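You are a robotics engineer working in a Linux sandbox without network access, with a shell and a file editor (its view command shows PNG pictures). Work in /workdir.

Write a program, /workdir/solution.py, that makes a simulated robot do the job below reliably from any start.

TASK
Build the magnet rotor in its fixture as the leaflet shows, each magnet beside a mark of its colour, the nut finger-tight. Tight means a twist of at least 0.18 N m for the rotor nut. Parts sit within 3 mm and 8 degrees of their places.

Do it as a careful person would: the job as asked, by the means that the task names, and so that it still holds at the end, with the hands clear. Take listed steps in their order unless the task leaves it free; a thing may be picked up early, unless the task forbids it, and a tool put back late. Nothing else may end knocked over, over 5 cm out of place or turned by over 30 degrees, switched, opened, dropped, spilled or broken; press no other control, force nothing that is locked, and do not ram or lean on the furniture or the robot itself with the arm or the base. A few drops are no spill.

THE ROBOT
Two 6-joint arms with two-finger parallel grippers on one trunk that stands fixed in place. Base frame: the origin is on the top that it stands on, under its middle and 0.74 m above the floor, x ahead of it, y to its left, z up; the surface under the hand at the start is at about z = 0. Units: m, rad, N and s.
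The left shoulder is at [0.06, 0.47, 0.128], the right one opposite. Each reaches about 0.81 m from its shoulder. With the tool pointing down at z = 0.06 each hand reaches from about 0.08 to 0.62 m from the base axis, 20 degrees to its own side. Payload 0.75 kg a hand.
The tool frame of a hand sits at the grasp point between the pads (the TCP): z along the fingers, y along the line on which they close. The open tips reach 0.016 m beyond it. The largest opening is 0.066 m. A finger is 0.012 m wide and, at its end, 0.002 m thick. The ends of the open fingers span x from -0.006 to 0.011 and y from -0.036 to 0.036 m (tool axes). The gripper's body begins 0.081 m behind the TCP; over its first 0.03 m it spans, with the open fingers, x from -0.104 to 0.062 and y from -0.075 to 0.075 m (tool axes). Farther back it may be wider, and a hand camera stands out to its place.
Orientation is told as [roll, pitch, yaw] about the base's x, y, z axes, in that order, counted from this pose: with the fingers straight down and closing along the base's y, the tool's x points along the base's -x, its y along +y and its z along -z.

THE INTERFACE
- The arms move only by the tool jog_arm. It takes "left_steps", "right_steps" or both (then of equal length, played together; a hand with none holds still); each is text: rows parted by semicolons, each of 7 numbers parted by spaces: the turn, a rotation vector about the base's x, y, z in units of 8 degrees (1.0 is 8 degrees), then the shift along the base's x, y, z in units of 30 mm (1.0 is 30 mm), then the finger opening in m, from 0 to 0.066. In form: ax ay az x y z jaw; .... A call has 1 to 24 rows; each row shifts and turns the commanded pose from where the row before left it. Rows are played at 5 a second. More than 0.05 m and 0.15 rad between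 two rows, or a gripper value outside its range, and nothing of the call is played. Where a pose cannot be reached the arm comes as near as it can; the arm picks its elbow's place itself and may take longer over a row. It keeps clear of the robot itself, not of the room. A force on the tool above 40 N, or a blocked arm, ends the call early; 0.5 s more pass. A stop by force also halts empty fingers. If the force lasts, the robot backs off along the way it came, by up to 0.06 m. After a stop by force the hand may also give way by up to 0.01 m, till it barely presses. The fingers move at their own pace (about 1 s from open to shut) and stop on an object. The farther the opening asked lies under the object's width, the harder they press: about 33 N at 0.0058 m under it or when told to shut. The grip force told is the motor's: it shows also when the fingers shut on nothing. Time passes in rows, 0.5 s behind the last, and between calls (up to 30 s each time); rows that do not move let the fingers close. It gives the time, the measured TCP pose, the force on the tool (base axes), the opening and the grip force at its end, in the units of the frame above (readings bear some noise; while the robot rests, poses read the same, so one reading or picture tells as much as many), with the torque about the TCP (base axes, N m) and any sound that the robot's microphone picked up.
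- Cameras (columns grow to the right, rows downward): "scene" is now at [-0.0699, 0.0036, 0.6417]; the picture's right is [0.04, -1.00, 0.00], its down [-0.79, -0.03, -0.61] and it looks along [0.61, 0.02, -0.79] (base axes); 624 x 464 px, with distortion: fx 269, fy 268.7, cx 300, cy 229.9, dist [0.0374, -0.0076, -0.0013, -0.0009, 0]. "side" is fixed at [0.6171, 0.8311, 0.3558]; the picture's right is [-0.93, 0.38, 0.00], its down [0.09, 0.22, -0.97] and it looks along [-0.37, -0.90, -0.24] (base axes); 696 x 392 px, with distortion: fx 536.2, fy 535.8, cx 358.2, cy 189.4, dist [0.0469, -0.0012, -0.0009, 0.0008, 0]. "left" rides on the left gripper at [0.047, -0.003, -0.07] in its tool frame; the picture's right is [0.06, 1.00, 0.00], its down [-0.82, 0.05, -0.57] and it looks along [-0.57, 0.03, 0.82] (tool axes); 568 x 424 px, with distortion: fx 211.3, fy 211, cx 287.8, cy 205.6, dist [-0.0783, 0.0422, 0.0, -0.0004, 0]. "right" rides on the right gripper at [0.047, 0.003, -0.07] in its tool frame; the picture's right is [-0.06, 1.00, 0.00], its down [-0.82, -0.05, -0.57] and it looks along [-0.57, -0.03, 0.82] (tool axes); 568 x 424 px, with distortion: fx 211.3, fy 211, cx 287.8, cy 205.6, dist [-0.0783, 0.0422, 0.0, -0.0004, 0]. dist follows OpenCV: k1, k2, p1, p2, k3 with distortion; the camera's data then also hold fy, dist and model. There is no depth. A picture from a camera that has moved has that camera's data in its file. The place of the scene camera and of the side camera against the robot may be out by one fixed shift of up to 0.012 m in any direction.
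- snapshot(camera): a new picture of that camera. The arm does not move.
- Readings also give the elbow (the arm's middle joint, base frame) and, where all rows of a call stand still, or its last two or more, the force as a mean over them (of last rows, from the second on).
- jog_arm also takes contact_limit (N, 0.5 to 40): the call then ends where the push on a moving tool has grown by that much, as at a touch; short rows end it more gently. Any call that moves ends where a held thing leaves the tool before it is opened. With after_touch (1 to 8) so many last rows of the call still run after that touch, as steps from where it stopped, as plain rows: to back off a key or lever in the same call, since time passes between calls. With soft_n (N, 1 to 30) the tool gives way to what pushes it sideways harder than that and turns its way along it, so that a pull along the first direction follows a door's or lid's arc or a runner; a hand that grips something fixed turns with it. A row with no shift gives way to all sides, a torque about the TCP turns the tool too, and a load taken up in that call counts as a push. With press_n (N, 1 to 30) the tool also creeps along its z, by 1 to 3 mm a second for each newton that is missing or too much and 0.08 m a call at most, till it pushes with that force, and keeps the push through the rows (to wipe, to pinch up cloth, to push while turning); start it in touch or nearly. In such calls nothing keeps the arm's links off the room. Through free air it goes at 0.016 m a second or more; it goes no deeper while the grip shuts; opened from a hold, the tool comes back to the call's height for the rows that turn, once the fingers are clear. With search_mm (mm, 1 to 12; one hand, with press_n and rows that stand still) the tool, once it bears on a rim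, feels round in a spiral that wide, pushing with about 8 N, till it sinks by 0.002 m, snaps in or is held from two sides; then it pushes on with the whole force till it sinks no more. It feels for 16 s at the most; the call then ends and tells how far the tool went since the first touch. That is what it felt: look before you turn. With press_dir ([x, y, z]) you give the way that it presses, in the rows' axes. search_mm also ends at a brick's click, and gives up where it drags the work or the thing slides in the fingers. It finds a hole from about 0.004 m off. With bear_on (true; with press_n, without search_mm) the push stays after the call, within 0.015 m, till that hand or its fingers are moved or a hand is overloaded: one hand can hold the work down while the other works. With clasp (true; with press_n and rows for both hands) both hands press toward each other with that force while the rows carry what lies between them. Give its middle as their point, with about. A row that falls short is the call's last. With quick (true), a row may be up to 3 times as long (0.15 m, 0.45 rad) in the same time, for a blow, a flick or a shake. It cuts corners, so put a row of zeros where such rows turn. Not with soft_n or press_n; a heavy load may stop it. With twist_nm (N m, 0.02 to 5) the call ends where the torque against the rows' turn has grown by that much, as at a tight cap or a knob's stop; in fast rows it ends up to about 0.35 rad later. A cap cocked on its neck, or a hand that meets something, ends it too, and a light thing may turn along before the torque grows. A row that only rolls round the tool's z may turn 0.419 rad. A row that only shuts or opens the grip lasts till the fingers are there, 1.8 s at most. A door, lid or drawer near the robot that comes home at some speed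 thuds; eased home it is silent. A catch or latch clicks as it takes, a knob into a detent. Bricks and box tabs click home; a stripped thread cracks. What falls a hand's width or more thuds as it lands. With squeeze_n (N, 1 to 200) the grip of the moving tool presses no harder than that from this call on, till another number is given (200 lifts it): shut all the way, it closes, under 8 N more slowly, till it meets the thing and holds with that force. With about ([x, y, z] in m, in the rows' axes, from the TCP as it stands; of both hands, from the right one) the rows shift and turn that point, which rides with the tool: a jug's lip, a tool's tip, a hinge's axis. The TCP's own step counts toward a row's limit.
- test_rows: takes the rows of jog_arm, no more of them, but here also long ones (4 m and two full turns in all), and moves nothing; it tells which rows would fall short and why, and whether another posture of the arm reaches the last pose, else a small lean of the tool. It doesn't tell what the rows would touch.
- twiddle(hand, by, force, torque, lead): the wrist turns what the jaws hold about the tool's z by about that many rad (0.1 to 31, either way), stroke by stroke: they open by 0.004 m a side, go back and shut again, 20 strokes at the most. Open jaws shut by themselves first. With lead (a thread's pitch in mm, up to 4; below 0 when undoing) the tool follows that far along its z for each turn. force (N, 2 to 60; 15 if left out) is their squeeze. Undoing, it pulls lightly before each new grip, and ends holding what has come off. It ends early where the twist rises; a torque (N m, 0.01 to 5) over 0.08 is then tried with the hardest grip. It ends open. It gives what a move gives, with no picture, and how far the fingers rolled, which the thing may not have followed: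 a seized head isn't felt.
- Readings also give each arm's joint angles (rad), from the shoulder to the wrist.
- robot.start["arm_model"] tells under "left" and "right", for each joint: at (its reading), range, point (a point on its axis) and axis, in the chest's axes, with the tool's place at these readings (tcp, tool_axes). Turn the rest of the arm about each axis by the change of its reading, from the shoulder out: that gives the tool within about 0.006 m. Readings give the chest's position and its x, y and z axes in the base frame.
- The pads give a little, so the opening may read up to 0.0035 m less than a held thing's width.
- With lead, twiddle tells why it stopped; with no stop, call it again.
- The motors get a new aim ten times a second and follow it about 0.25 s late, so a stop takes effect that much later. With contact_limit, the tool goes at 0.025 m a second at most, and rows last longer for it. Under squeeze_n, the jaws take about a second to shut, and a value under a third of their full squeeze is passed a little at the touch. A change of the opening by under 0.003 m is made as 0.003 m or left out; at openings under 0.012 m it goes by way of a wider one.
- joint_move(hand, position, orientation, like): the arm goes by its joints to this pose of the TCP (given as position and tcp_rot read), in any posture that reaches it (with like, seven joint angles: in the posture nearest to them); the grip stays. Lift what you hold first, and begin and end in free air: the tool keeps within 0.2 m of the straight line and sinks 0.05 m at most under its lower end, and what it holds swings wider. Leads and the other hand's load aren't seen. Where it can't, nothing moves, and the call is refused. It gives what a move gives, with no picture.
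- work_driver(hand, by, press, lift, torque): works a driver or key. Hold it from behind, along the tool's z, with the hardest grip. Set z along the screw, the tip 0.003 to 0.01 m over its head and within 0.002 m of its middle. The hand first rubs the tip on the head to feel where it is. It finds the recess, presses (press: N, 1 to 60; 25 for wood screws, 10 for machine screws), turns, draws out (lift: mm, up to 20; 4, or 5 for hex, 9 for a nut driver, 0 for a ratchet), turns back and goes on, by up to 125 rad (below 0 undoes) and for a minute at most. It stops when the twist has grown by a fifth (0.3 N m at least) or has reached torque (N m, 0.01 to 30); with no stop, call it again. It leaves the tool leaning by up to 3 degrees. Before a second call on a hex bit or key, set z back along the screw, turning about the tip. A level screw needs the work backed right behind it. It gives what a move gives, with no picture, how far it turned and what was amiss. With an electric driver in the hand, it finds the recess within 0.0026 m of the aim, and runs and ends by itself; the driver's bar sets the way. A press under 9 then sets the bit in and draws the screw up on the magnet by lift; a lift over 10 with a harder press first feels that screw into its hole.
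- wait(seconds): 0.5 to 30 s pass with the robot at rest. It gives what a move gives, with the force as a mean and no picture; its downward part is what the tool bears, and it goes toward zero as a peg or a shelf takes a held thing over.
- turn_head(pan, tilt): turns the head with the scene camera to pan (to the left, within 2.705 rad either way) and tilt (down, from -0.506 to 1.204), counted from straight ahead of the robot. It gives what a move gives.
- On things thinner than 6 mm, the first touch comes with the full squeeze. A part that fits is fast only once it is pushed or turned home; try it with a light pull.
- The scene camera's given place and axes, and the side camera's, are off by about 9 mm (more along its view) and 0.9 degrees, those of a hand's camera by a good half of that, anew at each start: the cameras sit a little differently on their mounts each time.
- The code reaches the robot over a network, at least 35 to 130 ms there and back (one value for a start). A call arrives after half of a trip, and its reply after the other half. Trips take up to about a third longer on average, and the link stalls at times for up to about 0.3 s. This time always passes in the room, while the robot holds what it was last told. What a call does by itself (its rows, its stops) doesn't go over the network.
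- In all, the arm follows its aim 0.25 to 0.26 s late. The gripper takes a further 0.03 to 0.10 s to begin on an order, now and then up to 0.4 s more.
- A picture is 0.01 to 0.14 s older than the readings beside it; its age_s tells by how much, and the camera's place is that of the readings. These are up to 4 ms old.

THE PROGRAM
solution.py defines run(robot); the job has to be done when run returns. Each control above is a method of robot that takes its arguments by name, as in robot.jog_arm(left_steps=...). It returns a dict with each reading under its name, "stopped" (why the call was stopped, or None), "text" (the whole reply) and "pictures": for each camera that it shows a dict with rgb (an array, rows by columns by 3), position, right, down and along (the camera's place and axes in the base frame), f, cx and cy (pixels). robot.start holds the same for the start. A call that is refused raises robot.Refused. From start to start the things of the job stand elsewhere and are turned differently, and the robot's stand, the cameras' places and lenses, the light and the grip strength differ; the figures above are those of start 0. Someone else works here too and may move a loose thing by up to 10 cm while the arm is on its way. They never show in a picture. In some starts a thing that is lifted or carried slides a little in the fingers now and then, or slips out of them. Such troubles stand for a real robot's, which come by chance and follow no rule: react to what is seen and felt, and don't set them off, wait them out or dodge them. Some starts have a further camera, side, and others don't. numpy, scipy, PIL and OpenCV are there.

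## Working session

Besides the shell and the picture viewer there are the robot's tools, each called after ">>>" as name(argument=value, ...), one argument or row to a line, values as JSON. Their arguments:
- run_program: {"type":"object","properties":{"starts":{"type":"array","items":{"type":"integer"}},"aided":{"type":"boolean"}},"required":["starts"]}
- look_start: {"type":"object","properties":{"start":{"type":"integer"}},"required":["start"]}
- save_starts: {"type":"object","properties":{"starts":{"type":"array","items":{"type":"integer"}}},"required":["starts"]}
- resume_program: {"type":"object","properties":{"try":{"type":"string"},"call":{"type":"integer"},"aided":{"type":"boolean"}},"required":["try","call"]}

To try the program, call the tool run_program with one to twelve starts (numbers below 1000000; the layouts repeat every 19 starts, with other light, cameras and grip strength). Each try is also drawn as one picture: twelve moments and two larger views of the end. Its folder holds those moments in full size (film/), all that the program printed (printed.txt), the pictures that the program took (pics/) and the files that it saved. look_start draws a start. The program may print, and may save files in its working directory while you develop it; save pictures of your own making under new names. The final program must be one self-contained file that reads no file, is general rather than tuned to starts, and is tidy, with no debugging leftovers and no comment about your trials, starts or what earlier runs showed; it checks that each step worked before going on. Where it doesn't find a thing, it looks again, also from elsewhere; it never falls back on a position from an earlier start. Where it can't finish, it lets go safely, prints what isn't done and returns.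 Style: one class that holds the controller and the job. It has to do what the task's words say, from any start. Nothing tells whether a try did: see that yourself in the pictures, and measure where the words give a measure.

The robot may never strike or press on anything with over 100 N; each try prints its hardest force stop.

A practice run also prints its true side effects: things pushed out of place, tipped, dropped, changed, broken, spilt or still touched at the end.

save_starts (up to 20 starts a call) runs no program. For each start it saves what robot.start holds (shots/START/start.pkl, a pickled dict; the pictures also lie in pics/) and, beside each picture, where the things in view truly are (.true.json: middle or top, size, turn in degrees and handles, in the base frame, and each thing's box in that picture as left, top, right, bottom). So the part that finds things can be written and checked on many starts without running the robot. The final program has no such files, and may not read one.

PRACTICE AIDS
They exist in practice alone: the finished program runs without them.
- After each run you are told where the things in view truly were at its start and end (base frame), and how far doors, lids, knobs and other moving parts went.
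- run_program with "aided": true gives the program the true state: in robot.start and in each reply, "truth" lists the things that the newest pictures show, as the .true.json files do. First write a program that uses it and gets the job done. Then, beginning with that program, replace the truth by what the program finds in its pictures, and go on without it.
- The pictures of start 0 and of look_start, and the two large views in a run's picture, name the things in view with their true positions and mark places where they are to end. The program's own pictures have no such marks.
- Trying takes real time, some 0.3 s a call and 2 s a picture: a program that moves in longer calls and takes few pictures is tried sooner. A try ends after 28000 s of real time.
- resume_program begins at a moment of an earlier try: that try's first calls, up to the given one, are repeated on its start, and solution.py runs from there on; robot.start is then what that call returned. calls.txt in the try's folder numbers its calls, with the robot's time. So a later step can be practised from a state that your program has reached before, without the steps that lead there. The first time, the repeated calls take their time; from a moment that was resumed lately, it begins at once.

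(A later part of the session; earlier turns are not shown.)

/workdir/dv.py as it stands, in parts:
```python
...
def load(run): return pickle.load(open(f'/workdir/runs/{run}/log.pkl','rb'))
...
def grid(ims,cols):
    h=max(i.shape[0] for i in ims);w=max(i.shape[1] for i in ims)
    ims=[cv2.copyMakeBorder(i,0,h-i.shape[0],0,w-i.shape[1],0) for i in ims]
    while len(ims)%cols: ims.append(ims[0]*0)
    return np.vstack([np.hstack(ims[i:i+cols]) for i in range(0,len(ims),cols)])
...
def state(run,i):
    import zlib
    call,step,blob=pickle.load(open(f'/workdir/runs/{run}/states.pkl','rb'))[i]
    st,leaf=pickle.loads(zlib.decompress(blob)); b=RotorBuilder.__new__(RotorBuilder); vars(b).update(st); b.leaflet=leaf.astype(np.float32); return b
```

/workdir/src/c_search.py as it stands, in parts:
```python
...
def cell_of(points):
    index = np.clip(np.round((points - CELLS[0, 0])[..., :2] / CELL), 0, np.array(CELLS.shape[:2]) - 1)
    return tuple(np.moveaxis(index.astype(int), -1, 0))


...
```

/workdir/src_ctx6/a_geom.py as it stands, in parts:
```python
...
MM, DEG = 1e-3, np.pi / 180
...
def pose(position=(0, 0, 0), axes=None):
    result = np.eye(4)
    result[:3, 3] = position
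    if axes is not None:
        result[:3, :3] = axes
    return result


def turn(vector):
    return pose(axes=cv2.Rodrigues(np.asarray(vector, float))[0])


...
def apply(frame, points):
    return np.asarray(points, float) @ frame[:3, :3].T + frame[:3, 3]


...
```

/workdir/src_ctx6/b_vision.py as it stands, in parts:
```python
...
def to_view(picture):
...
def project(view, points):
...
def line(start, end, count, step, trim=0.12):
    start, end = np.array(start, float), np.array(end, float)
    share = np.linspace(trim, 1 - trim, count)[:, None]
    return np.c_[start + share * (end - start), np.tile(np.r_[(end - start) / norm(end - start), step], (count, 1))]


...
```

```bash
cd /workdir && cat d6.py devhook.py dv.py ed.py sm.sh t22.py t24.py; ls runs | tail -20
```

```text
def run(robot):
    b=start_dev(robot)
    if 'inject' in globals(): inject(b)
    if 'STATE' in globals():
        global STEPS
        n=len(b.mounted); full=STEPS; b.get_ready=lambda:True; adv=b.advance
        b.advance=lambda name,slot: True if full.index((name,slot))<n else adv(name,slot)
    try: b.build()
    except Exception: P(traceback.format_exc()[-900:]); print('FAILED',traceback.format_exc()[-200:])
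    finally: dump()
import pickle,time
np.set_printoptions(suppress=True,linewidth=200)
def fmt(M): v=gap(np.eye(4),M); return f'{np.round(v[:3]*1e3,1)} {np.round(v[3:]/DEG,1)}'
LOG=open('log.txt','w')
def P(*a): print(*a,file=LOG,flush=True)
VIEWS=[]
def keep(tag,view,*frames):
    VIEWS.append((tag,{k:(v.astype(np.uint8) if k=='image' else v) for k,v in vars(view).items() if k!='light'},frames))
def dump():
    pickle.dump(VIEWS,open('views.pkl','wb'))
import traceback,zlib,base64
STATES=[]
def instrument(b):
    T0=time.time(); depth=[0]
    def wrap_(name,after):
        f=getattr(b,name)
        def g(*a,**k):
            r=f(*a,**k); t=after(r,*a,**k)
            if t: P(f'{b.last.get("time_s",0):.0f} {name} {t}')
            return r
        setattr(b,name,g)
    note=b.note; b.last={}; b.calls=0
    def n2(r): b.last=r; return note(r)
    b.note=n2
    global fit,locate
    fit0=fit; loc0=locate
    def fit2(view,model,*a,**k):
        r=fit0(view,model,*a,**k); b.q=r[1]; b.fitted=(view,r[0]); return r
    def loc2(view,model,*a,**k):
        r=loc0(view,model,*a,**k); b.q=r[1]; b.fitted=(view,r[0]); return r
    fit=fit2; locate=loc2
    nm=lambda m: m.__name__ if hasattr(m,'__name__') else m.func.__name__+''.join(str(len(v) if isinstance(v,list) else v) for v in m.keywords.values())
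    def s_after(r,arm,model,guess,*a,**k):
        keep(nm(model),b.view,b.fitted[1] if r is None else r,arm.joints.copy(),b.tool(arm)); return f'#{len(VIEWS)-1} {arm.side[0]} {nm(model)} q{b.q:.2f} '+('NONE '+fmt(b.fitted[1]) if r is None else fmt(inverse(guess)@r))
    wrap_('sight',s_after)
    cl=b.check_load
    def cl2(arm,*a):
        h=arm.held; name=arm.load
        try: cl(arm,*a)
        finally: keep('held '+name,b.fitted[0],b.tool(arm)@arm.held,b.tool(arm)); P(f'{b.last["time_s"]:.0f} held #{len(VIEWS)-1} {name} q{fit0(b.fitted[0],PARTS[name].edges,b.tool(arm)@arm.held,[1e-4]*3+[1e-3]*3,(1.5,))[1]:.2f} w{arm.width*1e3:.1f}',fmt(inverse(h)@arm.held))
    b.check_load=cl2
    wrap_('calibrate_camera',lambda r,arm:f'{r} {fmt(arm.mount)}')
    wrap_('survey',lambda r,*a:' '.join(f'{k}{np.round(v[:2]*1e3).astype(int)}' for k,v in b.places.items()))
    wrap_('plan_pick',lambda r,name,*a,**k:f'{name} {r[0].side} direct={r[2]} lean {np.degrees(np.arccos(-r[1][2,2])):.0f}')
    wrap_('find_key',lambda r,*a:f'{np.degrees(heading(r[0][:3,0]))-90:.0f} {r[1]}')
    wrap_('travel',lambda r,arm,goal,*a,**k:(lambda m:f'miss {np.round(m*1e3,1)}' if norm(m)>.005 else None)(gap(goal,b.tool(arm))[:3]))
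    lo=b.sink; gl=b.nudge
    def lo2(arm,seat,held,*a,**k):
        def at(): m=gap(seat,b.tool(arm)@held); return f'({m[0]*1e3:.1f},{m[1]*1e3:.1f},{m[2]*1e3:.1f}|{arm.force[2]:.0f})'
        L=[at()]
        def gl2(arm,held,*mv):
            gl(arm,held,*mv); L.append('~'*(len(mv)>1)+at())
        b.nudge=gl2
        try: return lo(arm,seat,held,*a,**k)
        finally: b.nudge=gl; P(f'{b.last["time_s"]:.0f} sink {arm.load}',' '.join(L),f'F{norm(arm.force):.0f} e{arm.joints[2]:.2f}')
    b.sink=lo2
    le=b.learn_errors
    def le2(arm,*a,**k):
        e=arm.errors.copy(); r=le(arm,*a,**k)
        if np.abs(arm.errors-e)[:6].max()>.8*DEG: P('   jump',np.round((arm.errors-e)[:6]/DEG,1),'now',np.round(arm.errors[:6]/DEG,1),np.round(arm.errors[12:14]*1e3))
        return r
    b.learn_errors=le2
    wrap_('sight_fitted',lambda r,arm,name,slot:f'{name} h '+('NONE' if r[0] is None else f'{r[1]*1e3:.1f}'))
    wrap_('put_down',lambda r,arm,slot:str({k:np.round(v[:2]*1e3) for k,v in b.places.items() if k not in('fixture','tray','stand')}))
    wrap_('roll',lambda r,arm,angle,**k:f'{angle/DEG:.0f} {r} j{arm.joints[5]:.2f} w{arm.width*1e3:.1f} M{arm.twist} F{arm.force}' if angle>-.1 else None)
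    fp=b.advance
    class Proxy:
        def __init__(s,r): s.r=r
        def __getattr__(s,k):
            f=getattr(s.r,k)
            if not callable(f) or k=='Refused': return f
            def g(*a,**kw): b.calls+=1; return f(*a,**kw)
            return g
    b.robot=Proxy(b.robot)
    def fp2(*a):
        st={k:v for k,v in vars(b).items() if not callable(v) and k not in('robot','view','fitted','last','leaflet')}
        STATES.append((b.calls,a,zlib.compress(pickle.dumps((st,b.leaflet.astype(np.float16)))))); pickle.dump(STATES,open('states.pkl','wb'))
        P('=====' if not b.post or b.mishap else '-----',*a,f'[{len(STATES)-1}]')
        try: return fp(*a)
        except Trouble as t: P('!!!!!',t,[f'{f.name}' for f in traceback.extract_tb(t.__traceback__)]); raise
    b.advance=fp2
def start_dev(robot):
    if 'STATE' in globals():
        b=RotorBuilder.__new__(RotorBuilder); b.robot=robot; st,leaf=pickle.loads(zlib.decompress(base64.b64decode(STATE)))
        vars(b).update(st); b.leaflet=leaf.astype(np.float32); n=b.calls; instrument(b); b.calls=n; b.last={'time_s':0}
        return b
    b=RotorBuilder(robot); instrument(b); return b
# dev helpers on top of the program's sources
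import glob,pickle
exec(compile(''.join(open(_f).read() for _f in sorted(glob.glob('/workdir/src/[a-z]_*.py'))),'src','exec'))
np.set_printoptions(suppress=True,linewidth=200)
def load(run): return pickle.load(open(f'/workdir/runs/{run}/log.pkl','rb'))
def fmt(M): v=gap(np.eye(4),M); return f'{np.round(v[:3]*1e3,2)} {np.round(v[3:]/DEG,2)}'
def grid(ims,cols):
    h=max(i.shape[0] for i in ims);w=max(i.shape[1] for i in ims)
    ims=[cv2.copyMakeBorder(i,0,h-i.shape[0],0,w-i.shape[1],0) for i in ims]
    while len(ims)%cols: ims.append(ims[0]*0)
    return np.vstack([np.hstack(ims[i:i+cols]) for i in range(0,len(ims),cols)])
def show(view,items,S=3,pad=8,size=None,txt=None):
    """items: list of (frame, model)"""
    im=cv2.resize(view.image[...,::-1].clip(0,255).astype(np.uint8),None,fx=S,fy=S,interpolation=cv2.INTER_CUBIC); U=[]
    for k,(fr,model) in enumerate(items):
        E=model(apply(inverse(fr),view.pose[:3,3])); u=project(view,apply(fr,E[:,:3])); ok=in_sight(view,u); U.append(u[ok] if ok.any() else u)
        for p in u[ok]: cv2.circle(im,tuple(np.round(((p+.5)*S-.5)*16).astype(int)),14,[(255,0,255),(255,255,0),(0,255,255)][k%3],-1,cv2.LINE_AA,4)
    if pad is not None:
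        U=np.vstack(U); lo=(np.clip(U.min(0)-pad,0,400)*S).astype(int); hi=(np.maximum(U.max(0)+pad,lo/S+20)*S).astype(int); im=im[lo[1]:hi[1],lo[0]:hi[0]]
    if size: im=cv2.resize(im,None,fx=size/max(im.shape[:2]),fy=size/max(im.shape[:2]),interpolation=cv2.INTER_AREA)
    im=np.ascontiguousarray(im)
    if txt: cv2.putText(im,txt,(2,13),0,.45,(255,255,255),1)
    return im
def bundle(views,model,par,free,reaches=(3,2,1.5,1.5),doubt=None):
    """views: [view,frame]; model(par,eye)"""
    n0=len(free)
    for reach in reaches:
        obs=[]
        for v,fr in views:
            eye=apply(inverse(fr),v.pose[:3,3]); obs.append((eye,*trace(v,fr,model(par,eye),reach)))
        def f(j,xp,xv):
            p=dict(par); p.update({k:par[k]+xp[i] for i,k in enumerate(free)}); eye,q,n,ok,_=obs[j]
            return ((project(views[j][0],apply(views[j][1]@twist(xv),model(p,eye)[ok,:3]))-q[ok])*n[ok]).sum(1)
        x=np.zeros(n0+6*len(views)); Js=[]
        for j in range(len(views)):
            r=f(j,x[:n0],np.zeros(6)); Js.append((r,np.array([(f(j,u[:n0]*1e-6,u[n0:]*1e-6)-r)/1e-6 for u in np.eye(n0+6)]).T,np.r_[np.arange(n0),n0+6*j+np.arange(6)]))
        for it in range(8):
            H=np.diag(np.r_[np.full(n0,1e3),np.tile(np.array(doubt if doubt is not None else [1]*6,float)**-2,len(views))]); g=H@x; R=[]
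            for r,J,ix in Js:
                r=r+J@x[ix]; w=1/(1+(r/(reach/4))**2); H[np.ix_(ix,ix)]+=J.T@(J*w[:,None]); g[ix]+=J.T@(w*r); R.append(r)
            x-=np.linalg.solve(H,g)
        for i,k in enumerate(free): par[k]+=x[i]
        for j,v in enumerate(views): v[1]=v[1]@twist(x[n0+6*j:][:6])
    print('med',np.median(np.abs(np.concatenate(R))).round(3),{k:round(float(par[k])*1e3,2) for k in par})
def rectify(view,frame,half,res):
    g=[np.arange(-h,h+res/2,res) for h in half]; A,B=np.meshgrid(-g[0],-g[1],indexing='ij')
    return np.ascontiguousarray(sample(view.image,project(view,apply(frame,np.stack([A,B,0*A],-1))))[...,::-1].clip(0,255).astype(np.uint8))
def plot(series,title='',size=(420,230)):
    w,h=size; im=np.full((h,w,3),255,np.uint8); S=[np.asarray(s,float) for s in series]
    lo=min(s.min() for s in S); hi=max(s.max() for s in S)+1e-9
    st=10**np.floor(np.log10((hi-lo)/2)); st*=[1,2,5][int((hi-lo)/st>6)+int((hi-lo)/st>12)]
    Yp=lambda v:(h-8-(v-lo)/(hi-lo)*(h-24))
    for g in np.arange(np.ceil(lo/st)*st,hi,st): cv2.line(im,(0,int(Yp(g))),(w,int(Yp(g))),(220,220,220)); cv2.putText(im,f'{g:.3g}',(0,int(Yp(g))),0,.35,(0,0,0))
    for s,c in zip(S,[(0,0,0),(0,0,255),(255,0,0),(0,160,0)]):
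        p=np.c_[30+np.arange(len(s))*(w-34)/max(len(s)-1,1),Yp(s)].astype(np.int32); cv2.polylines(im,[p],False,c)
        for q in p: cv2.circle(im,tuple(q),2,c,-1)
    cv2.putText(im,title,(40,12),0,.45,(0,0,0)); return im
def views(run):
    out=[]
    for tag,d,fr in pickle.load(open(glob.glob(f'/workdir/runs/{run}'+'*'*(run[-1]!='/'))[0]+'/views.pkl','rb')):
        v=SimpleNamespace(**d); v.image=v.image.astype(np.float32); v.light=v.image**GAMMA; out.append((tag,v,fr))
    return out
def state(run,i):
    import zlib
    call,step,blob=pickle.load(open(f'/workdir/runs/{run}/states.pkl','rb'))[i]
    st,leaf=pickle.loads(zlib.decompress(blob)); b=RotorBuilder.__new__(RotorBuilder); vars(b).update(st); b.leaflet=leaf.astype(np.float32); return b
M,S,D,J,H='src/c_models.py','src/c_search.py','src/d_arm.py','src/e_job.py','devhook.py'
B='src/b_vision.py'
def sub(f,a,b,n=1):
    s=open(f).read(); assert s.count(a)>=1,(f,a); assert n==0 or s.count(a)==n,(f,a,s.count(a)); open(f,'w').write(s.replace(a,b))
def cut(f,start,end,new):
    s=open(f).read(); i=s.index(start); j=s.index(end,i) if end else len(s); open(f,'w').write(s[:i]+new+s[j:])
for d in runs/$1_*; do echo "## $d $(grep -c . $d/calls.txt) calls"; grep -E '^=====|^!!!!!|^[0-9]+ put_down|Error|^[0-9]+ sight_fitted' $d/log.txt | sed 's/===== //; s/ None//; s/^[0-9]* sight_fitted [a-z]* //; s/^[0-9]* put_down.*/put_down/; s/'"'"'fp2'"'"', '"'"'advance'"'"', //; s/, '"'"'g'"'"'//g; s/; the commanded pose is now the measured one//; s/ (the readings are from after the stop)//; s/, .glide., .play.//; s/ was stopped: stopped in//; s/ ([a-z]* hand)//' | tr -d "'" | tr '\n' ';' | sed 's/;h / h/g' | cut -c1-1500; echo; done
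from dv import *
import sys
V=views(sys.argv[1]); ims=[]
for i in map(int,sys.argv[3:]):
    t,v,fr=V[i]; name=sys.argv[2]
    ims.append(show(v,[(fr[0],PARTS[name].edges)] if name in PARTS else [(fr[0],partial(rotor_edges,built=name.split(',')))],3,30,380,f'{i} {t}'))
cv2.imwrite('v/a.png',grid(ims,3))
from dv import *
b=state('035_start31',22); V=views('035_start31')
for i,arm in ((162,b.arms[1]),(164,b.arms[0]),(165,b.arms[0])):
    t,v,fr=V[i]; H=hand_points(.042); P=apply(fr[2],H); r=[b.clearance(arm,p[None],('nut',)) for p in P]; k=np.argmin(r)
    print(i,round(r[k]*1e3,1),H[k]*1e3,np.round(P[k]*1e3),np.round(arm.errors[12:14]*1e3))
    nut=at_height(upright(fr[0]),0)
    if i!=165:
      for m,room,held in b.plan_grips(arm,'nut',nut,(0,.3,-.3,.55,-.55))[:8]:
        T=nut@inverse(held); print('   ',round(m*1e3,1),round(room*1e3,1),'yaw',round(heading(T[:3,1])/DEG-90),'lean',np.round(T[:3,2],2),'e',solve(arm.chain,T)[2].round(2))
031_start19
031_start20
031_start23
031_start26
031_start29
031_start30
032_start19
032_start20
032_start23
032_start26
032_start29
032_start30
033_start23
034_start26
035_start31
035_start32
035_start33
035_start35
035_start36
035_start37
```

```bash
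cd /workdir && grep -n "===== ring" runs/035_start37/log.txt | head; awk '/===== ring/{f=1} f' runs/035_start37/log.txt | cut -c1-330 | head -70
```

```text
253:===== ring None [19]
260:===== ring None [20]
327:===== ring None [21]
404:===== ring None [22]
===== ring None [19]
756 survey fixture[302  -4] tray[ 265 -204] stand[292 168] ring[130 128] nut[314 -88]
756 plan_pick ring left direct=True lean 0
765 sight #117 l ring_edges q0.97 [ 3.1 -2.2 -0.5] [-0.4 -0.1 -0.1]
765 plan_pick ring left direct=True lean 0
770 sight #118 l ring_edges q0.00 NONE [151.6 125.5  -0.5] [-0.  -0.  -0.1]
!!!!! the ring is no longer where it was ['fp2', 'advance', 'fetch', 'pick_loose', 'close_in']
===== ring None [20]
783 survey fixture[302  -4] tray[ 265 -204] stand[292 168] ring[190  92] nut[314 -88]
783 plan_pick ring left direct=True lean 0
792 sight #119 l ring_edges q0.99 [ 1.2 -1.2  0.5] [ 0.2  0.1 -0. ]
792 plan_pick ring left direct=True lean 0
798 sight #120 l ring_edges q0.87 [-0.2  1.7 -0.8] [-0.6 -0.5  0.1]
799 sight #121 l ring_edges q0.87 [ 0.   1.5 -0.1] [-0.9 -0.2 -0. ]
801 sink None (-0.7,1.7,11.0|3) (-0.5,-0.7,9.2|4) (-0.2,-1.2,7.3|3) F3 e1.81
805 sink None (-0.2,-1.2,7.3|3) (-0.3,-0.3,5.4|4) (-0.4,0.5,3.4|4) (-0.6,0.3,1.0|4) (-0.3,-0.3,-0.8|6) F6 e1.82
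809 held #122 ring q0.80 w55.0 [ 0.3 -1.2  0.5] [ 0.1 -1.7 -0. ]
816 held #123 ring q0.65 w55.0 [ 0.1 -0.9  0.4] [ 4.4  1.7 -0.1]
816 sight #124 l rotor_edges8() q0.96 [ 0.2 -0.   0. ] [-0. -0. -0.]
819 held #125 ring q0.66 w55.0 [0.2 2.3 2.2] [-0.7 -0.9  0. ]
819 sight #126 l rotor_edges8() q0.97 [-0.5 -0.4 -0.3] [0.  0.  0.1]
825 sink ring (-0.7,0.4,37.5|2) (-0.4,0.2,36.0|2) (-0.4,0.1,34.9|-1) (0.7,0.0,35.4|0) (0.0,-0.2,34.6|2) (-0.3,-0.0,32.5|1) F19 e0.85
828 sink ring (-0.3,-0.0,32.5|1) (0.1,-0.8,32.2|2) (-0.3,-0.3,28.9|2) (-0.3,0.3,26.3|2) F20 e0.87
844 sink ring (-0.3,0.3,26.3|2) (-1.0,0.6,21.3|1) (-0.5,-0.1,19.8|0) (-0.2,0.1,16.4|1) (-0.6,0.5,11.0|-0) (-0.6,0.5,8.7|1) (-0.7,0.4,4.8|1) (-0.8,0.2,3.9|4) (-0.7,0.4,4.2|5) (-0.6,0.2,4.3|6) (-0.7,0.5,4.3|9) (-0.5,0.2,4.4|8) (-0.2,-0.1,4.6|12) ~(-0.3,0.3,4.5|13) F16 e1.00
848 held #127 ring q0.66 w55.0 [0.1 0.2 0.1] [ 1.9 -0.1  0. ]
848 sight #128 l rotor_edges8() q0.96 [-0.9 -0.5  0.2] [0.2 0.1 0.2]
850 held #129 ring q0.66 w55.0 [0.1 0.1 0.4] [ 0.4 -0.7  0. ]
850 sight #130 l rotor_edges8() q0.95 [-0.6 -0.2 -0.1] [0.1 0.1 0.2]
854 sink ring (1.2,0.6,39.9|1) (0.7,0.3,37.7|2) (0.4,-0.2,36.5|2) (-0.1,0.5,33.7|2) F21 e0.87
860 sink ring (-0.1,0.5,33.7|2) (0.2,0.0,33.6|1) (-0.3,0.5,29.7|-0) (-0.1,0.2,30.0|-1) (-0.0,-0.2,28.7|1) (0.1,-0.5,28.2|2) (-0.3,0.2,25.0|2) F19 e0.91
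875 sink ring (-0.3,0.2,25.0|2) (-0.1,-0.3,22.4|2) (-0.7,0.3,17.0|-1) (-0.5,-0.3,15.1|1) (-1.1,0.7,8.9|1) (-0.8,0.2,8.4|4) (-0.9,0.4,5.1|2) (-0.9,0.3,4.5|7) (-0.9,0.4,4.6|9) (-0.8,0.4,4.6|10) ~(-1.2,0.8,5.0|-3) (-0.9,0.3,5.1|1) (-0.8,0.2,5.0|14) F15 e1.01
878 held #131 ring q0.66 w55.0 [0.2 0.3 0.4] [ 0.1 -0.3  0. ]
878 sight #132 l rotor_edges8() q0.93 [-0.5 -0.2  0.1] [ 0.1 -0.   0.1]
880 held #133 ring q0.62 w55.0 [-0.4 -0.5 -0.9] [-0.4  0.8 -0.1]
880 sight #134 l rotor_edges8() q0.96 [0.  0.1 0. ] [ 0.  0. -0.]
881 sink ring (-1.0,-0.6,37.0|2) (-0.8,-0.8,34.3|2) F15 e0.91
886 sink ring (-0.8,-0.8,34.3|2) (0.2,-0.7,32.9|2) (0.1,-0.3,30.5|1) (-0.1,0.2,27.7|2) (-0.1,0.0,27.0|2) (0.1,-0.3,26.2|1) F13 e0.94
902 sink ring (0.1,-0.3,26.2|1) (-0.1,0.1,21.6|0) (0.1,0.3,18.6|2) (0.2,0.3,15.2|1) (0.0,0.4,11.9|1) (-0.1,0.3,8.3|2) (-0.4,0.4,4.3|2) (-0.2,0.1,4.5|7) (-0.2,0.2,4.4|10) (-0.2,0.2,4.6|12) ~(-0.1,0.3,4.7|5) (-0.2,0.3,4.7|8) (-0.1,0.3,4.7|9) (-0.0,0.3,4.7|14) F14 e1.05
907 held #135 ring q0.68 w55.0 [0.4 0.7 1.1] [ 0.8 -0.4 -0.1]
907 sight #136 l rotor_edges8() q0.96 [-0.5 -0.5  0.1] [ 0.2 -0.1  0.1]
909 held #137 ring q0.61 w55.0 [-0.  -0.1  0. ] [-0.2 -1.   0. ]
909 sight #138 l rotor_edges8() q0.94 [-0.7 -0.3 -0.1] [ 0.2 -0.   0.1]
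910 sink ring (0.2,0.1,35.7|-1) (0.4,0.0,34.0|2) F23 e0.90
916 sink ring (0.4,0.0,34.0|2) (0.7,-0.4,34.2|1) (0.4,-0.0,30.8|0) (-0.2,0.0,29.4|0) (-0.5,0.5,26.8|1) (-0.3,-0.0,27.0|1) (-0.4,-0.0,25.7|1) F19 e0.94
934 sink ring (-0.4,-0.0,25.7|1) (-0.6,0.2,21.7|1) (-0.6,-0.0,19.7|0) (-0.6,-0.2,16.9|1) (-0.9,0.6,11.4|-1) (-0.9,0.6,8.9|2) (-0.6,0.2,9.1|6) (-0.6,0.0,9.1|6) (-0.5,-0.0,9.1|8) (-0.8,-0.2,9.2|8) (-0.5,0.2,6.9|2) (-0.3,0.0,6.4|7) (-0.2,0.1,6.3|10) ~(0.3,1.0,6.4|2) (0.3,1.0,6.4|7) (0.3,1.0,6.4|11) F11 e1.05
939 held #139 ring q0.59 w55.0 [-0.1 -0.2 -0.4] [ 0.1 -0.1  0. ]
939 sight #140 l rotor_edges8() q0.95 [-0.6 -0.3  0.1] [ 0.  -0.2  0.2]
941 held #141 ring q0.61 w55.0 [ 0.  -0.1 -0.1] [ 0.1  0.5 -0. ]
941 sight #142 l rotor_edges8() q0.94 [-0.7 -0.3  0. ] [ 0.1 -0.2  0.2]
943 sink ring (0.8,-0.1,38.9|1) (1.4,-0.5,37.5|2) (0.8,0.7,32.9|1) F22 e0.95
949 sink ring (0.8,0.7,32.9|1) (1.4,0.2,32.8|1) (0.4,0.4,29.6|-1) (0.5,0.1,29.1|2) (-0.4,0.0,27.0|1) (-0.3,-0.1,26.5|1) (-0.2,-0.4,25.9|0) F18 e0.97
965 sink ring (-0.2,-0.4,25.9|0) (-0.5,0.3,20.5|-1) (-0.6,-0.1,18.2|0) (-0.8,0.3,14.9|-1) (-0.5,-0.0,12.7|0) (-0.4,0.2,9.3|-0) (-0.1,0.5,5.9|0) (0.2,0.8,5.4|7) (0.3,0.8,5.5|5) (0.3,0.8,5.6|9) (0.4,0.8,5.6|10) (0.4,0.8,5.6|8) (0.6,0.9,5.6|12) ~(0.1,1.3,5.8|2) F15 e1.09
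968 held #143 ring q0.63 w55.0 [-0.1 -0.2 -0.3] [-0.1  0.4 -0. ]
968 sight #144 l rotor_edges8() q0.95 [-0.2 -0.2 -0. ] [ 0.1 -0.   0.1]
970 held #145 ring q0.63 w55.0 [0.  0.1 0.2] [ 0.2 -0.3  0. ]
970 sight #146 l rotor_edges8() q0.97 [-0.1  0.  -0.1] [ 0.1 -0.   0. ]
974 sink ring (-0.4,-1.2,42.2|-1) (0.4,-2.3,40.7|2) (0.4,-1.6,37.1|2) (0.0,-0.2,32.0|1) F10 e0.93
978 sink ring (0.0,-0.2,32.0|1) (0.2,-0.4,32.0|2) (0.1,-0.4,29.4|2) (-0.1,-0.2,26.9|2) (0.2,-0.2,26.4|2) F9 e0.95
991 sink ring (0.2,-0.2,26.4|2) (-0.2,0.5,21.2|0) (0.1,-0.1,18.5|2) (0.3,0.2,15.6|2) (0.2,0.3,11.8|2) (0.1,0.4,8.7|2) (-0.3,0.6,5.3|2) (-0.0,0.5,5.2|10) ~(-0.1,0.9,5.4|1) (-0.2,0.9,5.4|6) (-0.1,0.9,5.4|12) F12 e1.05
995 held #147 ring q0.65 w55.0 [0.1 0.1 0.1] [-0.1 -0.1  0. ]
995 sight #148 l rotor_edges8() q0.96 [-0.3 -0.2  0.1] [ 0.1 -0.   0. ]
997 held #149 ring q0.56 w55.0 [-0.3 -0.4 -0.6] [-0.5  0.1 -0. ]
997 sight #150 l rotor_edges8() q0.91 [-0.1 -0.   0. ] [0.  0.  0.1]
1000 sink ring (-0.8,-1.1,39.4|4) (-0.7,-1.0,36.2|2) (0.2,-0.6,34.2|3) F4 e0.92
1004 sink ring (0.2,-0.6,34.2|3) (0.0,-0.0,31.6|2) (0.0,0.4,28.5|3) (-0.2,0.0,27.4|1) (0.1,-0.3,27.1|2) (-0.3,0.3,23.5|2) F3 e0.96
1017 sink ring (-0.3,0.3,23.5|2) (0.0,0.3,20.8|2) (0.3,-0.1,17.9|2) (0.3,-0.1,15.1|2) (-0.0,0.4,9.7|2) (-0.5,0.1,7.5|6) (-0.3,0.8,4.2|8) (-0.2,0.9,4.2|14) ~(-0.2,1.0,4.4|6) (-0.2,0.9,4.3|8) (-0.1,0.9,4.3|12) F17 e1.04
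1020 held #151 ring q0.59 w55.0 [0.3 0.2 0.4] [ 0.3 -0.5  0. ]
1020 sight #152 l rotor_edges8() q0.95 [-0.  -0.2 -0.1] [ 0.1 -0.1  0. ]
1022 held #153 ring q0.63 w55.0 [-0.2 -0.5 -0.8] [-1.4 -1.1  0.2]
1022 sight #154 l rotor_edges8() q0.94 [-0.3 -0.2  0.1] [ 0.1 -0.   0. ]
```

```bash
cd /workdir && awk '/===== nut/{f=1} f' runs/035_start31/log.txt | cut -c1-260 | head -60; python t24.py
```

```text
===== nut None [21]
1291 survey fixture[310  52] tray[ 273 -158] stand[304 222] nut[406  24]
1291 plan_pick nut left direct=False lean 17
1299 travel miss [-4.1  4.9 -3.5]
1299 sight #161 l nut_edges q0.62 [-0.1  5.6  1.7] [ 0.   0.3 -0. ]
1299 plan_pick nut left direct=False lean 17
1310 sight #162 l nut_edges q0.85 [-0.5 -1.2 -1. ] [ 0.   0.3 -0. ]
!!!!! the left arm was stopped: stopped in row 8 (left hand): the force on the tool passed its limit at 40 N (the readings are from after the stop); the commanded pose is now the measured one ['fp2', 'advance', 'fetch', 'pick_loose', 'close_in', 'glide', 'play
===== nut None [22]
1326 survey fixture[310  52] tray[ 273 -158] stand[304 222] nut[406  24]
1326 plan_pick nut right direct=False lean 32
1336 sight #163 r nut_edges q0.75 [ 0.8 -1.7  1. ] [-0.9  0.5  0.2]
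1336 plan_pick nut right direct=False lean 32
1345 sight #164 r nut_edges q0.93 [ 2.7  1.5 -2.8] [0.1 0.3 0.1]
1347 sight #165 r nut_edges q0.93 [ 0.9  2.1 -0.9] [-0.3  0.4  0. ]
1349 sink None (14.4,-8.0,22.0|5) (13.7,-7.7,21.5|8) (14.4,-6.7,20.7|10) F12 e1.41
1354 sink None (14.4,-6.7,20.7|10) (14.6,-6.8,20.7|11) (14.4,-6.6,20.4|12) (14.0,-6.5,19.8|12) (13.2,-5.6,19.7|14) (13.0,-5.2,19.8|16) F21 e1.43
!!!!! the fingers did not close on the nut ['fp2', 'advance', 'fetch', 'pick_loose', 'grasp']
===== nut None [23]
1369 survey fixture[310  52] tray[ 273 -158] stand[304 222] nut[406  24]
1369 plan_pick nut left direct=False lean 17
1378 travel miss [-0.1 -5.6 38.6]
1378 sight #166 l nut_edges q0.59 [-1.1  6.6  0.2] [-0.4 -0.1 -0. ]
1378 plan_pick nut left direct=False lean 0
1383 travel miss [ 8.9 -4.7 12. ]
1389 sight #167 l nut_edges q0.80 [ 2.3 -3.2 -0.2] [0.4 0.2 0. ]
1391 sight #168 l nut_edges q0.79 [ 0.3 -0.4 -0.2] [ 0.5 -0.1  0. ]
1394 sink None (-0.4,3.0,14.8|1) (-0.4,0.7,12.5|2) (-0.7,0.6,6.3|0) F17 e0.86
1399 sink None (-0.7,0.6,6.3|0) (0.1,-0.4,4.6|0) (-0.0,-0.5,3.4|2) (0.8,-1.8,3.3|4) (0.9,-1.8,1.5|4) (-0.2,-0.4,-2.6|2) F8 e0.87
1402 held #169 nut q0.96 w23.1 [ 0.1  0.1 -0.5] [ 0.5  0.2 -0. ]
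1419 travel miss [8.1 2.7 1.7]
1422 held #170 nut q0.97 w23.1 [-0.  0. -0.] [0.1 0.1 0. ]
1432 sink nut (0.0,-0.4,11.6|4) (-0.1,-0.0,9.1|4) (-0.2,0.6,7.9|4) (0.1,-0.1,4.9|5) (-0.2,0.6,3.5|4) (-0.2,0.6,1.4|4) (-0.2,1.0,0.4|4) (-0.3,0.8,-0.7|10) (-0.2,0.6,-0.8|14) F14 e1.73
1439 put_down {'nut': array([180.,  61.])}
1446 travel miss [-0.9 -6.2  3.6]
1448 survey fixture[310  52] tray[ 273 -158] stand[304 222] nut[180  62]
1448 plan_pick nut left direct=True lean 0
1460 travel miss [ 0.7 -0.9 19.4]
1460 sight #171 l nut_edges q0.68 [-0.3  4.3 -0.1] [-0.6  0.1 -0. ]
1460 plan_pick nut left direct=True lean 0
1463 travel miss [-1.  -0.9 10.3]
1469 sight #172 l nut_edges q0.76 [-0.4 -0.7  0. ] [ 0.6 -0.1  0. ]
1471 sight #173 l nut_edges q0.81 [-0.3 -0.2 -0.3] [-0.   0.1 -0. ]
1474 sink None (-2.8,4.6,15.9|3) (-2.2,6.5,9.3|3) (-1.1,4.4,6.0|2) F10 e1.71
1480 sink None (-1.1,4.4,6.0|2) (-0.5,2.2,4.3|2) (0.2,0.0,2.3|2) (0.6,-1.0,1.6|4) (1.4,-2.1,1.6|3) (1.0,-1.4,0.6|4) (0.4,-1.1,-2.2|3) F4 e1.71
1484 held #174 nut q0.93 w23.1 [ 0.4  0.6 -0.5] [ 0.8  0.3 -0. ]
1492 held #175 nut q1.00 w23.1 [-0.1 -0.2 -0.3] [-0.2  0.2  0. ]
1492 sight #176 l rotor_edges9() q0.82 [-0.   0.1 -0. ] [-0. -0. -0.]
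1494 held #177 nut q0.93 w23.1 [0.1 0.1 0.2] [-0.  -0.4  0. ]
1494 sight #178 l rotor_edges9() q0.85 [-0.1  0.1 -0.1] [-0.1 -0.   0. ]
1496 sink nut (-1.0,-1.9,29.3|4) (-1.0,-0.6,26.0|3) (-1.3,-0.2,24.3|4) F8 e1.15
1498 held #179 nut q0.97 w23.1 [-0.1 -0.  -0. ] [ 0.2  0.2 -0. ]
1498 sight #180 l rotor_edges9() q0.86 [ 0.  -0.1 -0.2] [-0. -0. -0.]
1499 held #181 nut q0.90 w23.1 [-0.1 -0.1 -0.1] [-0.2  0.3  0. ]
1499 sight #182 l rotor_edges9() q0.85 [-0.  0.  0.] [-0.1 -0.   0. ]
1505 sink nut (1.4,-0.5,32.3|3) (1.1,1.2,29.9|2) (1.3,0.7,29.9|2) (0.3,0.4,27.5|3) (0.4,-0.0,27.0|3) (0.0,0.3,25.1|2) F15 e1.17
1512 sink nut (0.0,0.3,25.1|2) (0.0,-0.2,24.2|2) (0.3,-0.3,23.7|3) (-0.3,0.2,21.4|2) (-0.3,-0.1,20.3|2) (-0.2,-0.1,19.4|2) (-0.0,-0.3,18.5|4) (0.2,-0.3,16.9|4) F10 e1.20
1517 sink nut (0.2,-0.3,16.9|4) (-0.3,1.3,11.8|2) (0.0,0.2,11.8|8) (0.4,-0.2,11.8|10) (0.6,-0.4,11.9|11) (0.5,-0.2,11.9|12) F15 e1.24
1524 sight #183 l rotor_edges91 q0.77 [-0.4  0.1  0.4] [-0.  -0.   0.3]
1524 sight_fitted nut h 10.5
162 -13.2 [ 68.   0. -62.] [324.  57.  90.] [309.  54.]
    -18.8 -2.4 yaw -137 lean [-0.22 -0.2  -0.96] e 0.96
    -21.1 -15.8 yaw -17 lean [ 0.28 -0.09 -0.96] e 1.3
    -24.2 -8.0 yaw 43 lean [-0.22 -0.2  -0.96] e 0.96
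    -24.7 -19.6 yaw -77 lean [ 0.06 -0.29 -0.96] e 1.34
    -25.4 -11.3 yaw -197 lean [-0.  0. -1.] e 0.95
    -26.6 -8.0 yaw 43 lean [-0.38 -0.35 -0.85] e 0.95
    -27.0 -8.0 yaw -137 lean [-0.38 -0.35 -0.85] e 0.95
    -28.2 -21.2 yaw -257 lean [ 0.06 -0.29 -0.96] e 1.36
164 -7.0 [  6.  80. -62.] [310.  35.  97.] [304.  55.]
    -19.1 -10.8 yaw 56 lean [ 0.29  0.43 -0.85] e 1.42
    -20.2 -10.2 yaw 56 lean [ 0.17  0.24 -0.96] e 1.08
    -25.5 -8.0 yaw -64 lean [-0.23  0.47 -0.85] e 0.98
    -25.6 -8.0 yaw -244 lean [-0.23  0.47 -0.85] e 0.97
    -38.3 -21.4 yaw -4 lean [ 0.52 -0.04 -0.85] e 0.99
    -43.7 -26.8 yaw -184 lean [ 0.52 -0.04 -0.85] e 1.0
165 -5.7 [ 18.  80. -62.] [322.  40.  83.] [304.  55.]
```

```bash
cd /workdir && ls shots | tr '\n' ' '; ls shots/12 shots/12/pics 2>/dev/null; python - <<'E'
import json,glob
for s in range(19):
    T={}
    for f in glob.glob(f'shots/{s}/pics/*.true.json'):
        d=json.load(open(f)); d=d if isinstance(d,list) else d.get('things',d)
        for t in d: T[t['name']]=t
    if s==12: print([ (k,{a:b for a,b in v.items() if a not in('name','box')}) for k,v in T.items() if 'magnet' not in k])
    print(s,[(k[:9],[round(x*1000) for x in v.get('centre',v.get('top'))[:2]],v.get('yaw')) for k,v in T.items() if 'magnet' not in k or 'tray' in k])
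E
```

```text
0 1 10 11 12 13 14 15 16 17 18 19 2 20 21 22 23 24 25 26 27 28 29 3 30 31 32 33 34 35 36 37 4 5 6 7 8 9 shots/12:
pics
start.pkl

shots/12/pics:
000_left.json
000_left.png
000_left.true.json
000_right.json
000_right.png
000_right.true.json
000_scene.json
000_scene.png
000_scene.true.json
000_side.json
000_side.png
000_side.true.json
0 [('collared ', [295, -200], -121.0), ('rotor cor', [263, 75], -37.0), ('balance r', [292, 217], 112.0), ('rotor nut', [202, -195], -6.0), ('leaflet', [533, -206], -105.0)]
1 [('collared ', [179, 198], -153.0), ('rotor cor', [-75, 245], 172.0), ('balance r', [290, 99], -122.0), ('rotor nut', [109, -56], -108.0), ('leaflet', [501, -52], -99.0)]
2 [('collared ', [227, 152], 60.0), ('rotor cor', [243, 244], -19.0), ('balance r', [252, -7], -12.0), ('rotor nut', [227, -234], -161.0), ('leaflet', [440, -59], -82.0)]
3 [('collared ', [278, 14], -176.0), ('rotor cor', [345, 145], -2.0), ('balance r', [324, 336], 130.0), ('rotor nut', [345, -31], -144.0), ('leaflet', [535, 112], -95.0)]
4 [('collared ', [433, 143], -127.0), ('rotor cor', [310, 261], 79.0), ('balance r', [414, -17], 2.0), ('rotor nut', [378, -237], -126.0), ('leaflet', [608, 59], -89.0)]
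5 [('collared ', [149, -102], -114.0), ('rotor cor', [52, 253], -87.0), ('balance r', [178, 284], 105.0), ('rotor nut', [300, -98], 67.0), ('leaflet', [482, -87], -74.0)]
6 [('collared ', [404, 146], 32.0), ('rotor cor', [417, -32], -18.0), ('balance r', [359, 395], 118.0), ('rotor nut', [480, -234], -174.0), ('leaflet', [621, 80], -92.0)]
7 [('collared ', [250, 407], 19.0), ('rotor cor', [360, 188], -138.0), ('balance r', [336, -66], 119.0), ('rotor nut', [266, -226], 118.0), ('leaflet', [565, 99], -93.0)]
8 [('collared ', [439, 186], 159.0), ('rotor cor', [516, 294], -58.0), ('balance r', [141, 152], 32.0), ('rotor nut', [416, -176], -136.0), ('leaflet', [657, -4], -76.0)]
9 [('collared ', [143, -18], 71.0), ('rotor cor', [353, 277], 13.0), ('balance r', [255, 277], -28.0), ('rotor nut', [302, -81], -151.0), ('leaflet', [565, 35], -85.0)]
10 [('collared ', [186, -147], 101.0), ('rotor cor', [102, -136], -180.0), ('balance r', [197, 239], 26.0), ('rotor nut', [275, -173], 105.0), ('leaflet', [470, -141], -81.0)]
11 [('collared ', [436, 146], -105.0), ('rotor cor', [376, -7], 120.0), ('balance r', [222, 46], 9.0), ('rotor nut', [418, -216], 137.0), ('leaflet', [598, -65], -91.0)]
[('collared shaft', {'centre': [0.401, 0.202, 0.06], 'size': [0.056, 0.056, 0.12], 'yaw': 57.0, 'tilt': 0, 'foot_top_z': [0.0, 0.12]}), ('rotor core', {'centre': [0.111, 0.323, 0.02], 'size': [0.058, 0.058, 0.04], 'yaw': -139.0, 'tilt': 0, 'foot_top_z': [0.0, 0.04]}), ('balance ring', {'centre': [0.13, 0.154, 0.005], 'size': [0.056, 0.056, 0.009], 'yaw': 129.0, 'tilt': 0, 'foot_top_z': [0.0, 0.009]}), ('rotor nut', {'centre': [0.409, 0.023, 0.006], 'size': [0.028, 0.024, 0.011], 'yaw': -75.0, 'tilt': 0, 'foot_top_z': [0.0, 0.011]}), ('leaflet', {'centre': [0.587, 0.118, 0.133], 'size': [0.42, 0.193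, 0.265], 'yaw': -97.0, 'tilt': 0, 'foot_top_z': [0.0, 0.265]})]
12 [('collared ', [401, 202], 57.0), ('rotor cor', [111, 323], -139.0), ('balance r', [130, 154], 129.0), ('rotor nut', [409, 23], -75.0), ('leaflet', [587, 118], -97.0)]
13 [('collared ', [124, -77], 140.0), ('rotor cor', [160, 90], 34.0), ('balance r', [251, 236], -158.0), ('rotor nut', [250, -120], 9.0), ('leaflet', [500, -51], -83.0)]
14 [('collared ', [344, 337], 136.0), ('rotor cor', [177, 276], 164.0), ('balance r', [348, 120], -126.0), ('rotor nut', [348, 0], 177.0), ('leaflet', [600, 104], -85.0)]
15 [('collared ', [155, 312], -47.0), ('rotor cor', [241, 138], -38.0), ('balance r', [263, 343], -169.0), ('rotor nut', [175, 32], -121.0), ('leaflet', [439, 72], -99.0)]
16 [('collared ', [170, 40], 102.0), ('rotor cor', [364, 17], -31.0), ('balance r', [318, 170], -35.0), ('rotor nut', [265, -227], -27.0)]
17 [('collared ', [232, 233], 118.0), ('rotor cor', [134, 320], -144.0), ('balance r', [71, 125], 120.0), ('rotor nut', [211, -309], 39.0), ('leaflet', [403, -105], -79.0)]
18 [('collared ', [157, -73], -120.0), ('rotor cor', [366, 90], -171.0), ('balance r', [142, 130], -5.0), ('rotor nut', [323, -83], -165.0), ('leaflet', [651, -119], -91.0)]
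```

```bash
cd /workdir && cat > t25.py <<'E'
from dv import *
import json
b=state('035_start31',22)
im=(np.clip((b.leaflet+0.01)/0.1,0,1)*255).astype(np.uint8); im=cv2.cvtColor(im,cv2.COLOR_GRAY2BGR)
def px(p): i,j=cell_of(np.array([p[0],p[1],0.])); return int(j),int(i)
F=pose([.587,.118,0])@turn(-97*DEG*Z)
C=apply(F,[[-.21,-.0965,0],[.21,-.0965,0],[.21,.0965,0],[-.21,.0965,0]])
cv2.polylines(im,[np.array([px(c) for c in C])],True,(0,0,255))
for k,v in b.places.items(): cv2.circle(im,px(v),5,(255,0,0),-1)
im=im[::-1,::-1]
a=cv2.imread('shots/12/pics/000_scene.png'); s=cv2.imread('shots/12/pics/000_side.png')
cv2.imwrite('v/a.png',grid([im,a,s],2))
E
python t25.py
```

```text
(no output)
```

View /workdir/v/a.png

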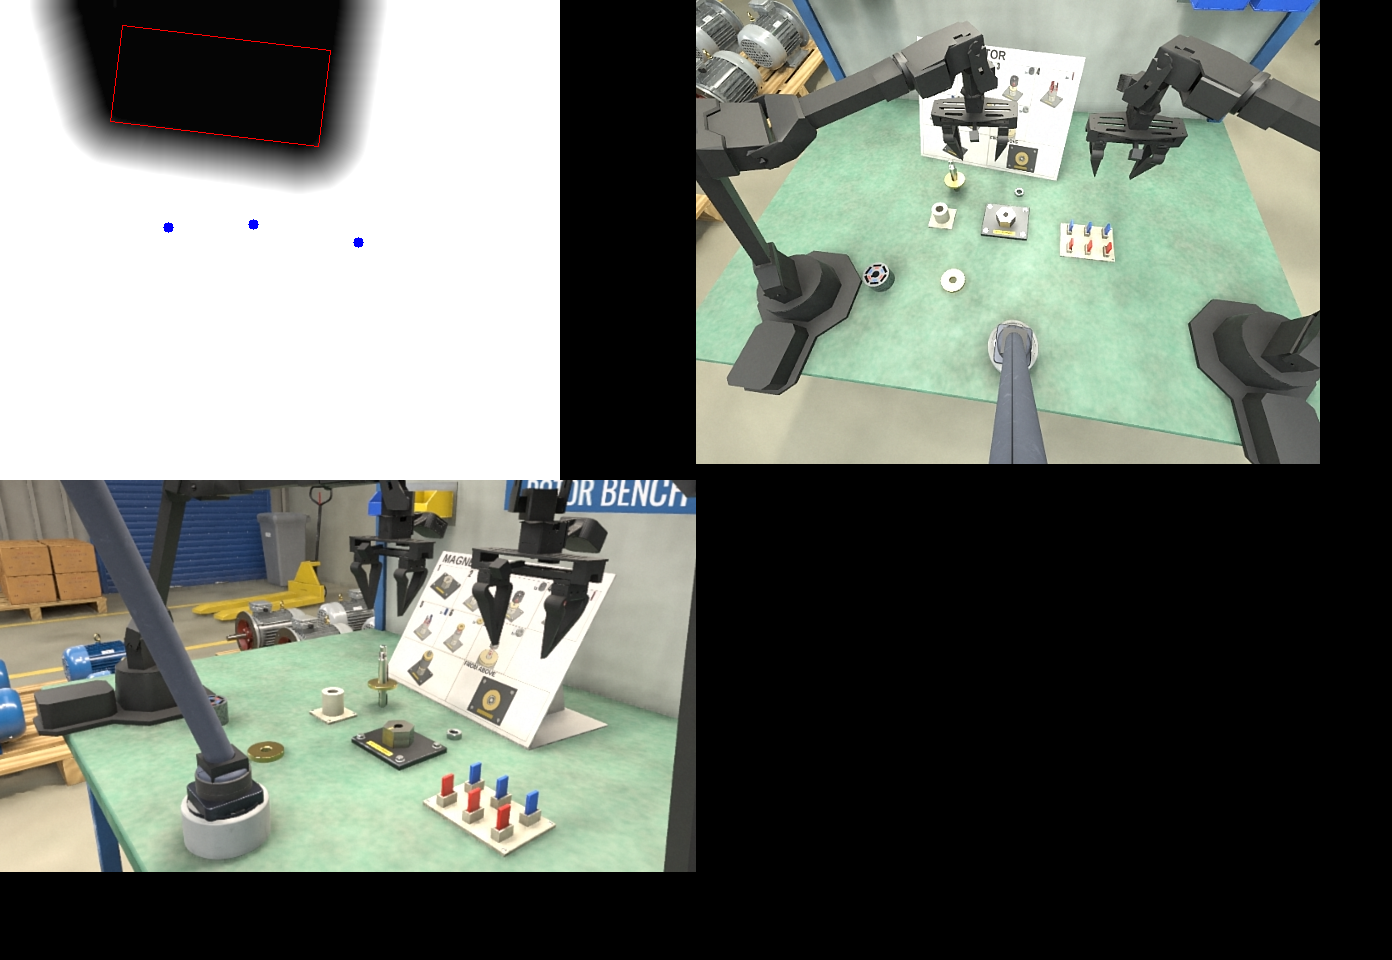

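```bash
cd /workdir && cat > t25.py <<'E'
from dv import *
import json
ims=[]
for s in (12,3,8,5):
    st=pickle.load(open(f'shots/{s}/start.pkl','rb'))
    if 'side' not in st['pictures']: continue
    v=to_view(st['pictures']['side']); T=None
    for f in glob.glob(f'shots/{s}/pics/*.true.json'):
        d=json.load(open(f)); d=d if isinstance(d,list) else d.get('things',d)
        for t in d:
            if t['name']=='leaflet': T=t
    F=pose([*T['centre'][:2],0])@turn(T['yaw']*DEG*Z); print(s,T['size'])
    im=cv2.resize(v.image[...,::-1].astype(np.uint8),None,fx=1.5,fy=1.5)
    hx,hy,h=T['size'][0]/2,T['size'][1]/2,T['size'][2]
    for sx in (-hx,hx):
        for back,c in ((.096,(0,0,255)),(.15,(255,0,0)),(2*hy,(0,255,0))):
            u=project(v,apply(F,[[sx,-hy,0],[sx,-hy+back,h]]))*1.5
            cv2.line(im,tuple(u[0].astype(int)),tuple(u[1].astype(int)),c,1)
    ims.append(im)
cv2.imwrite('v/a.png',grid(ims[:2],1))
E
python t25.py
```

```text
12 [0.42, 0.193, 0.265]
3 [0.42, 0.193, 0.265]
8 [0.42, 0.193, 0.265]
5 [0.42, 0.193, 0.265]
```

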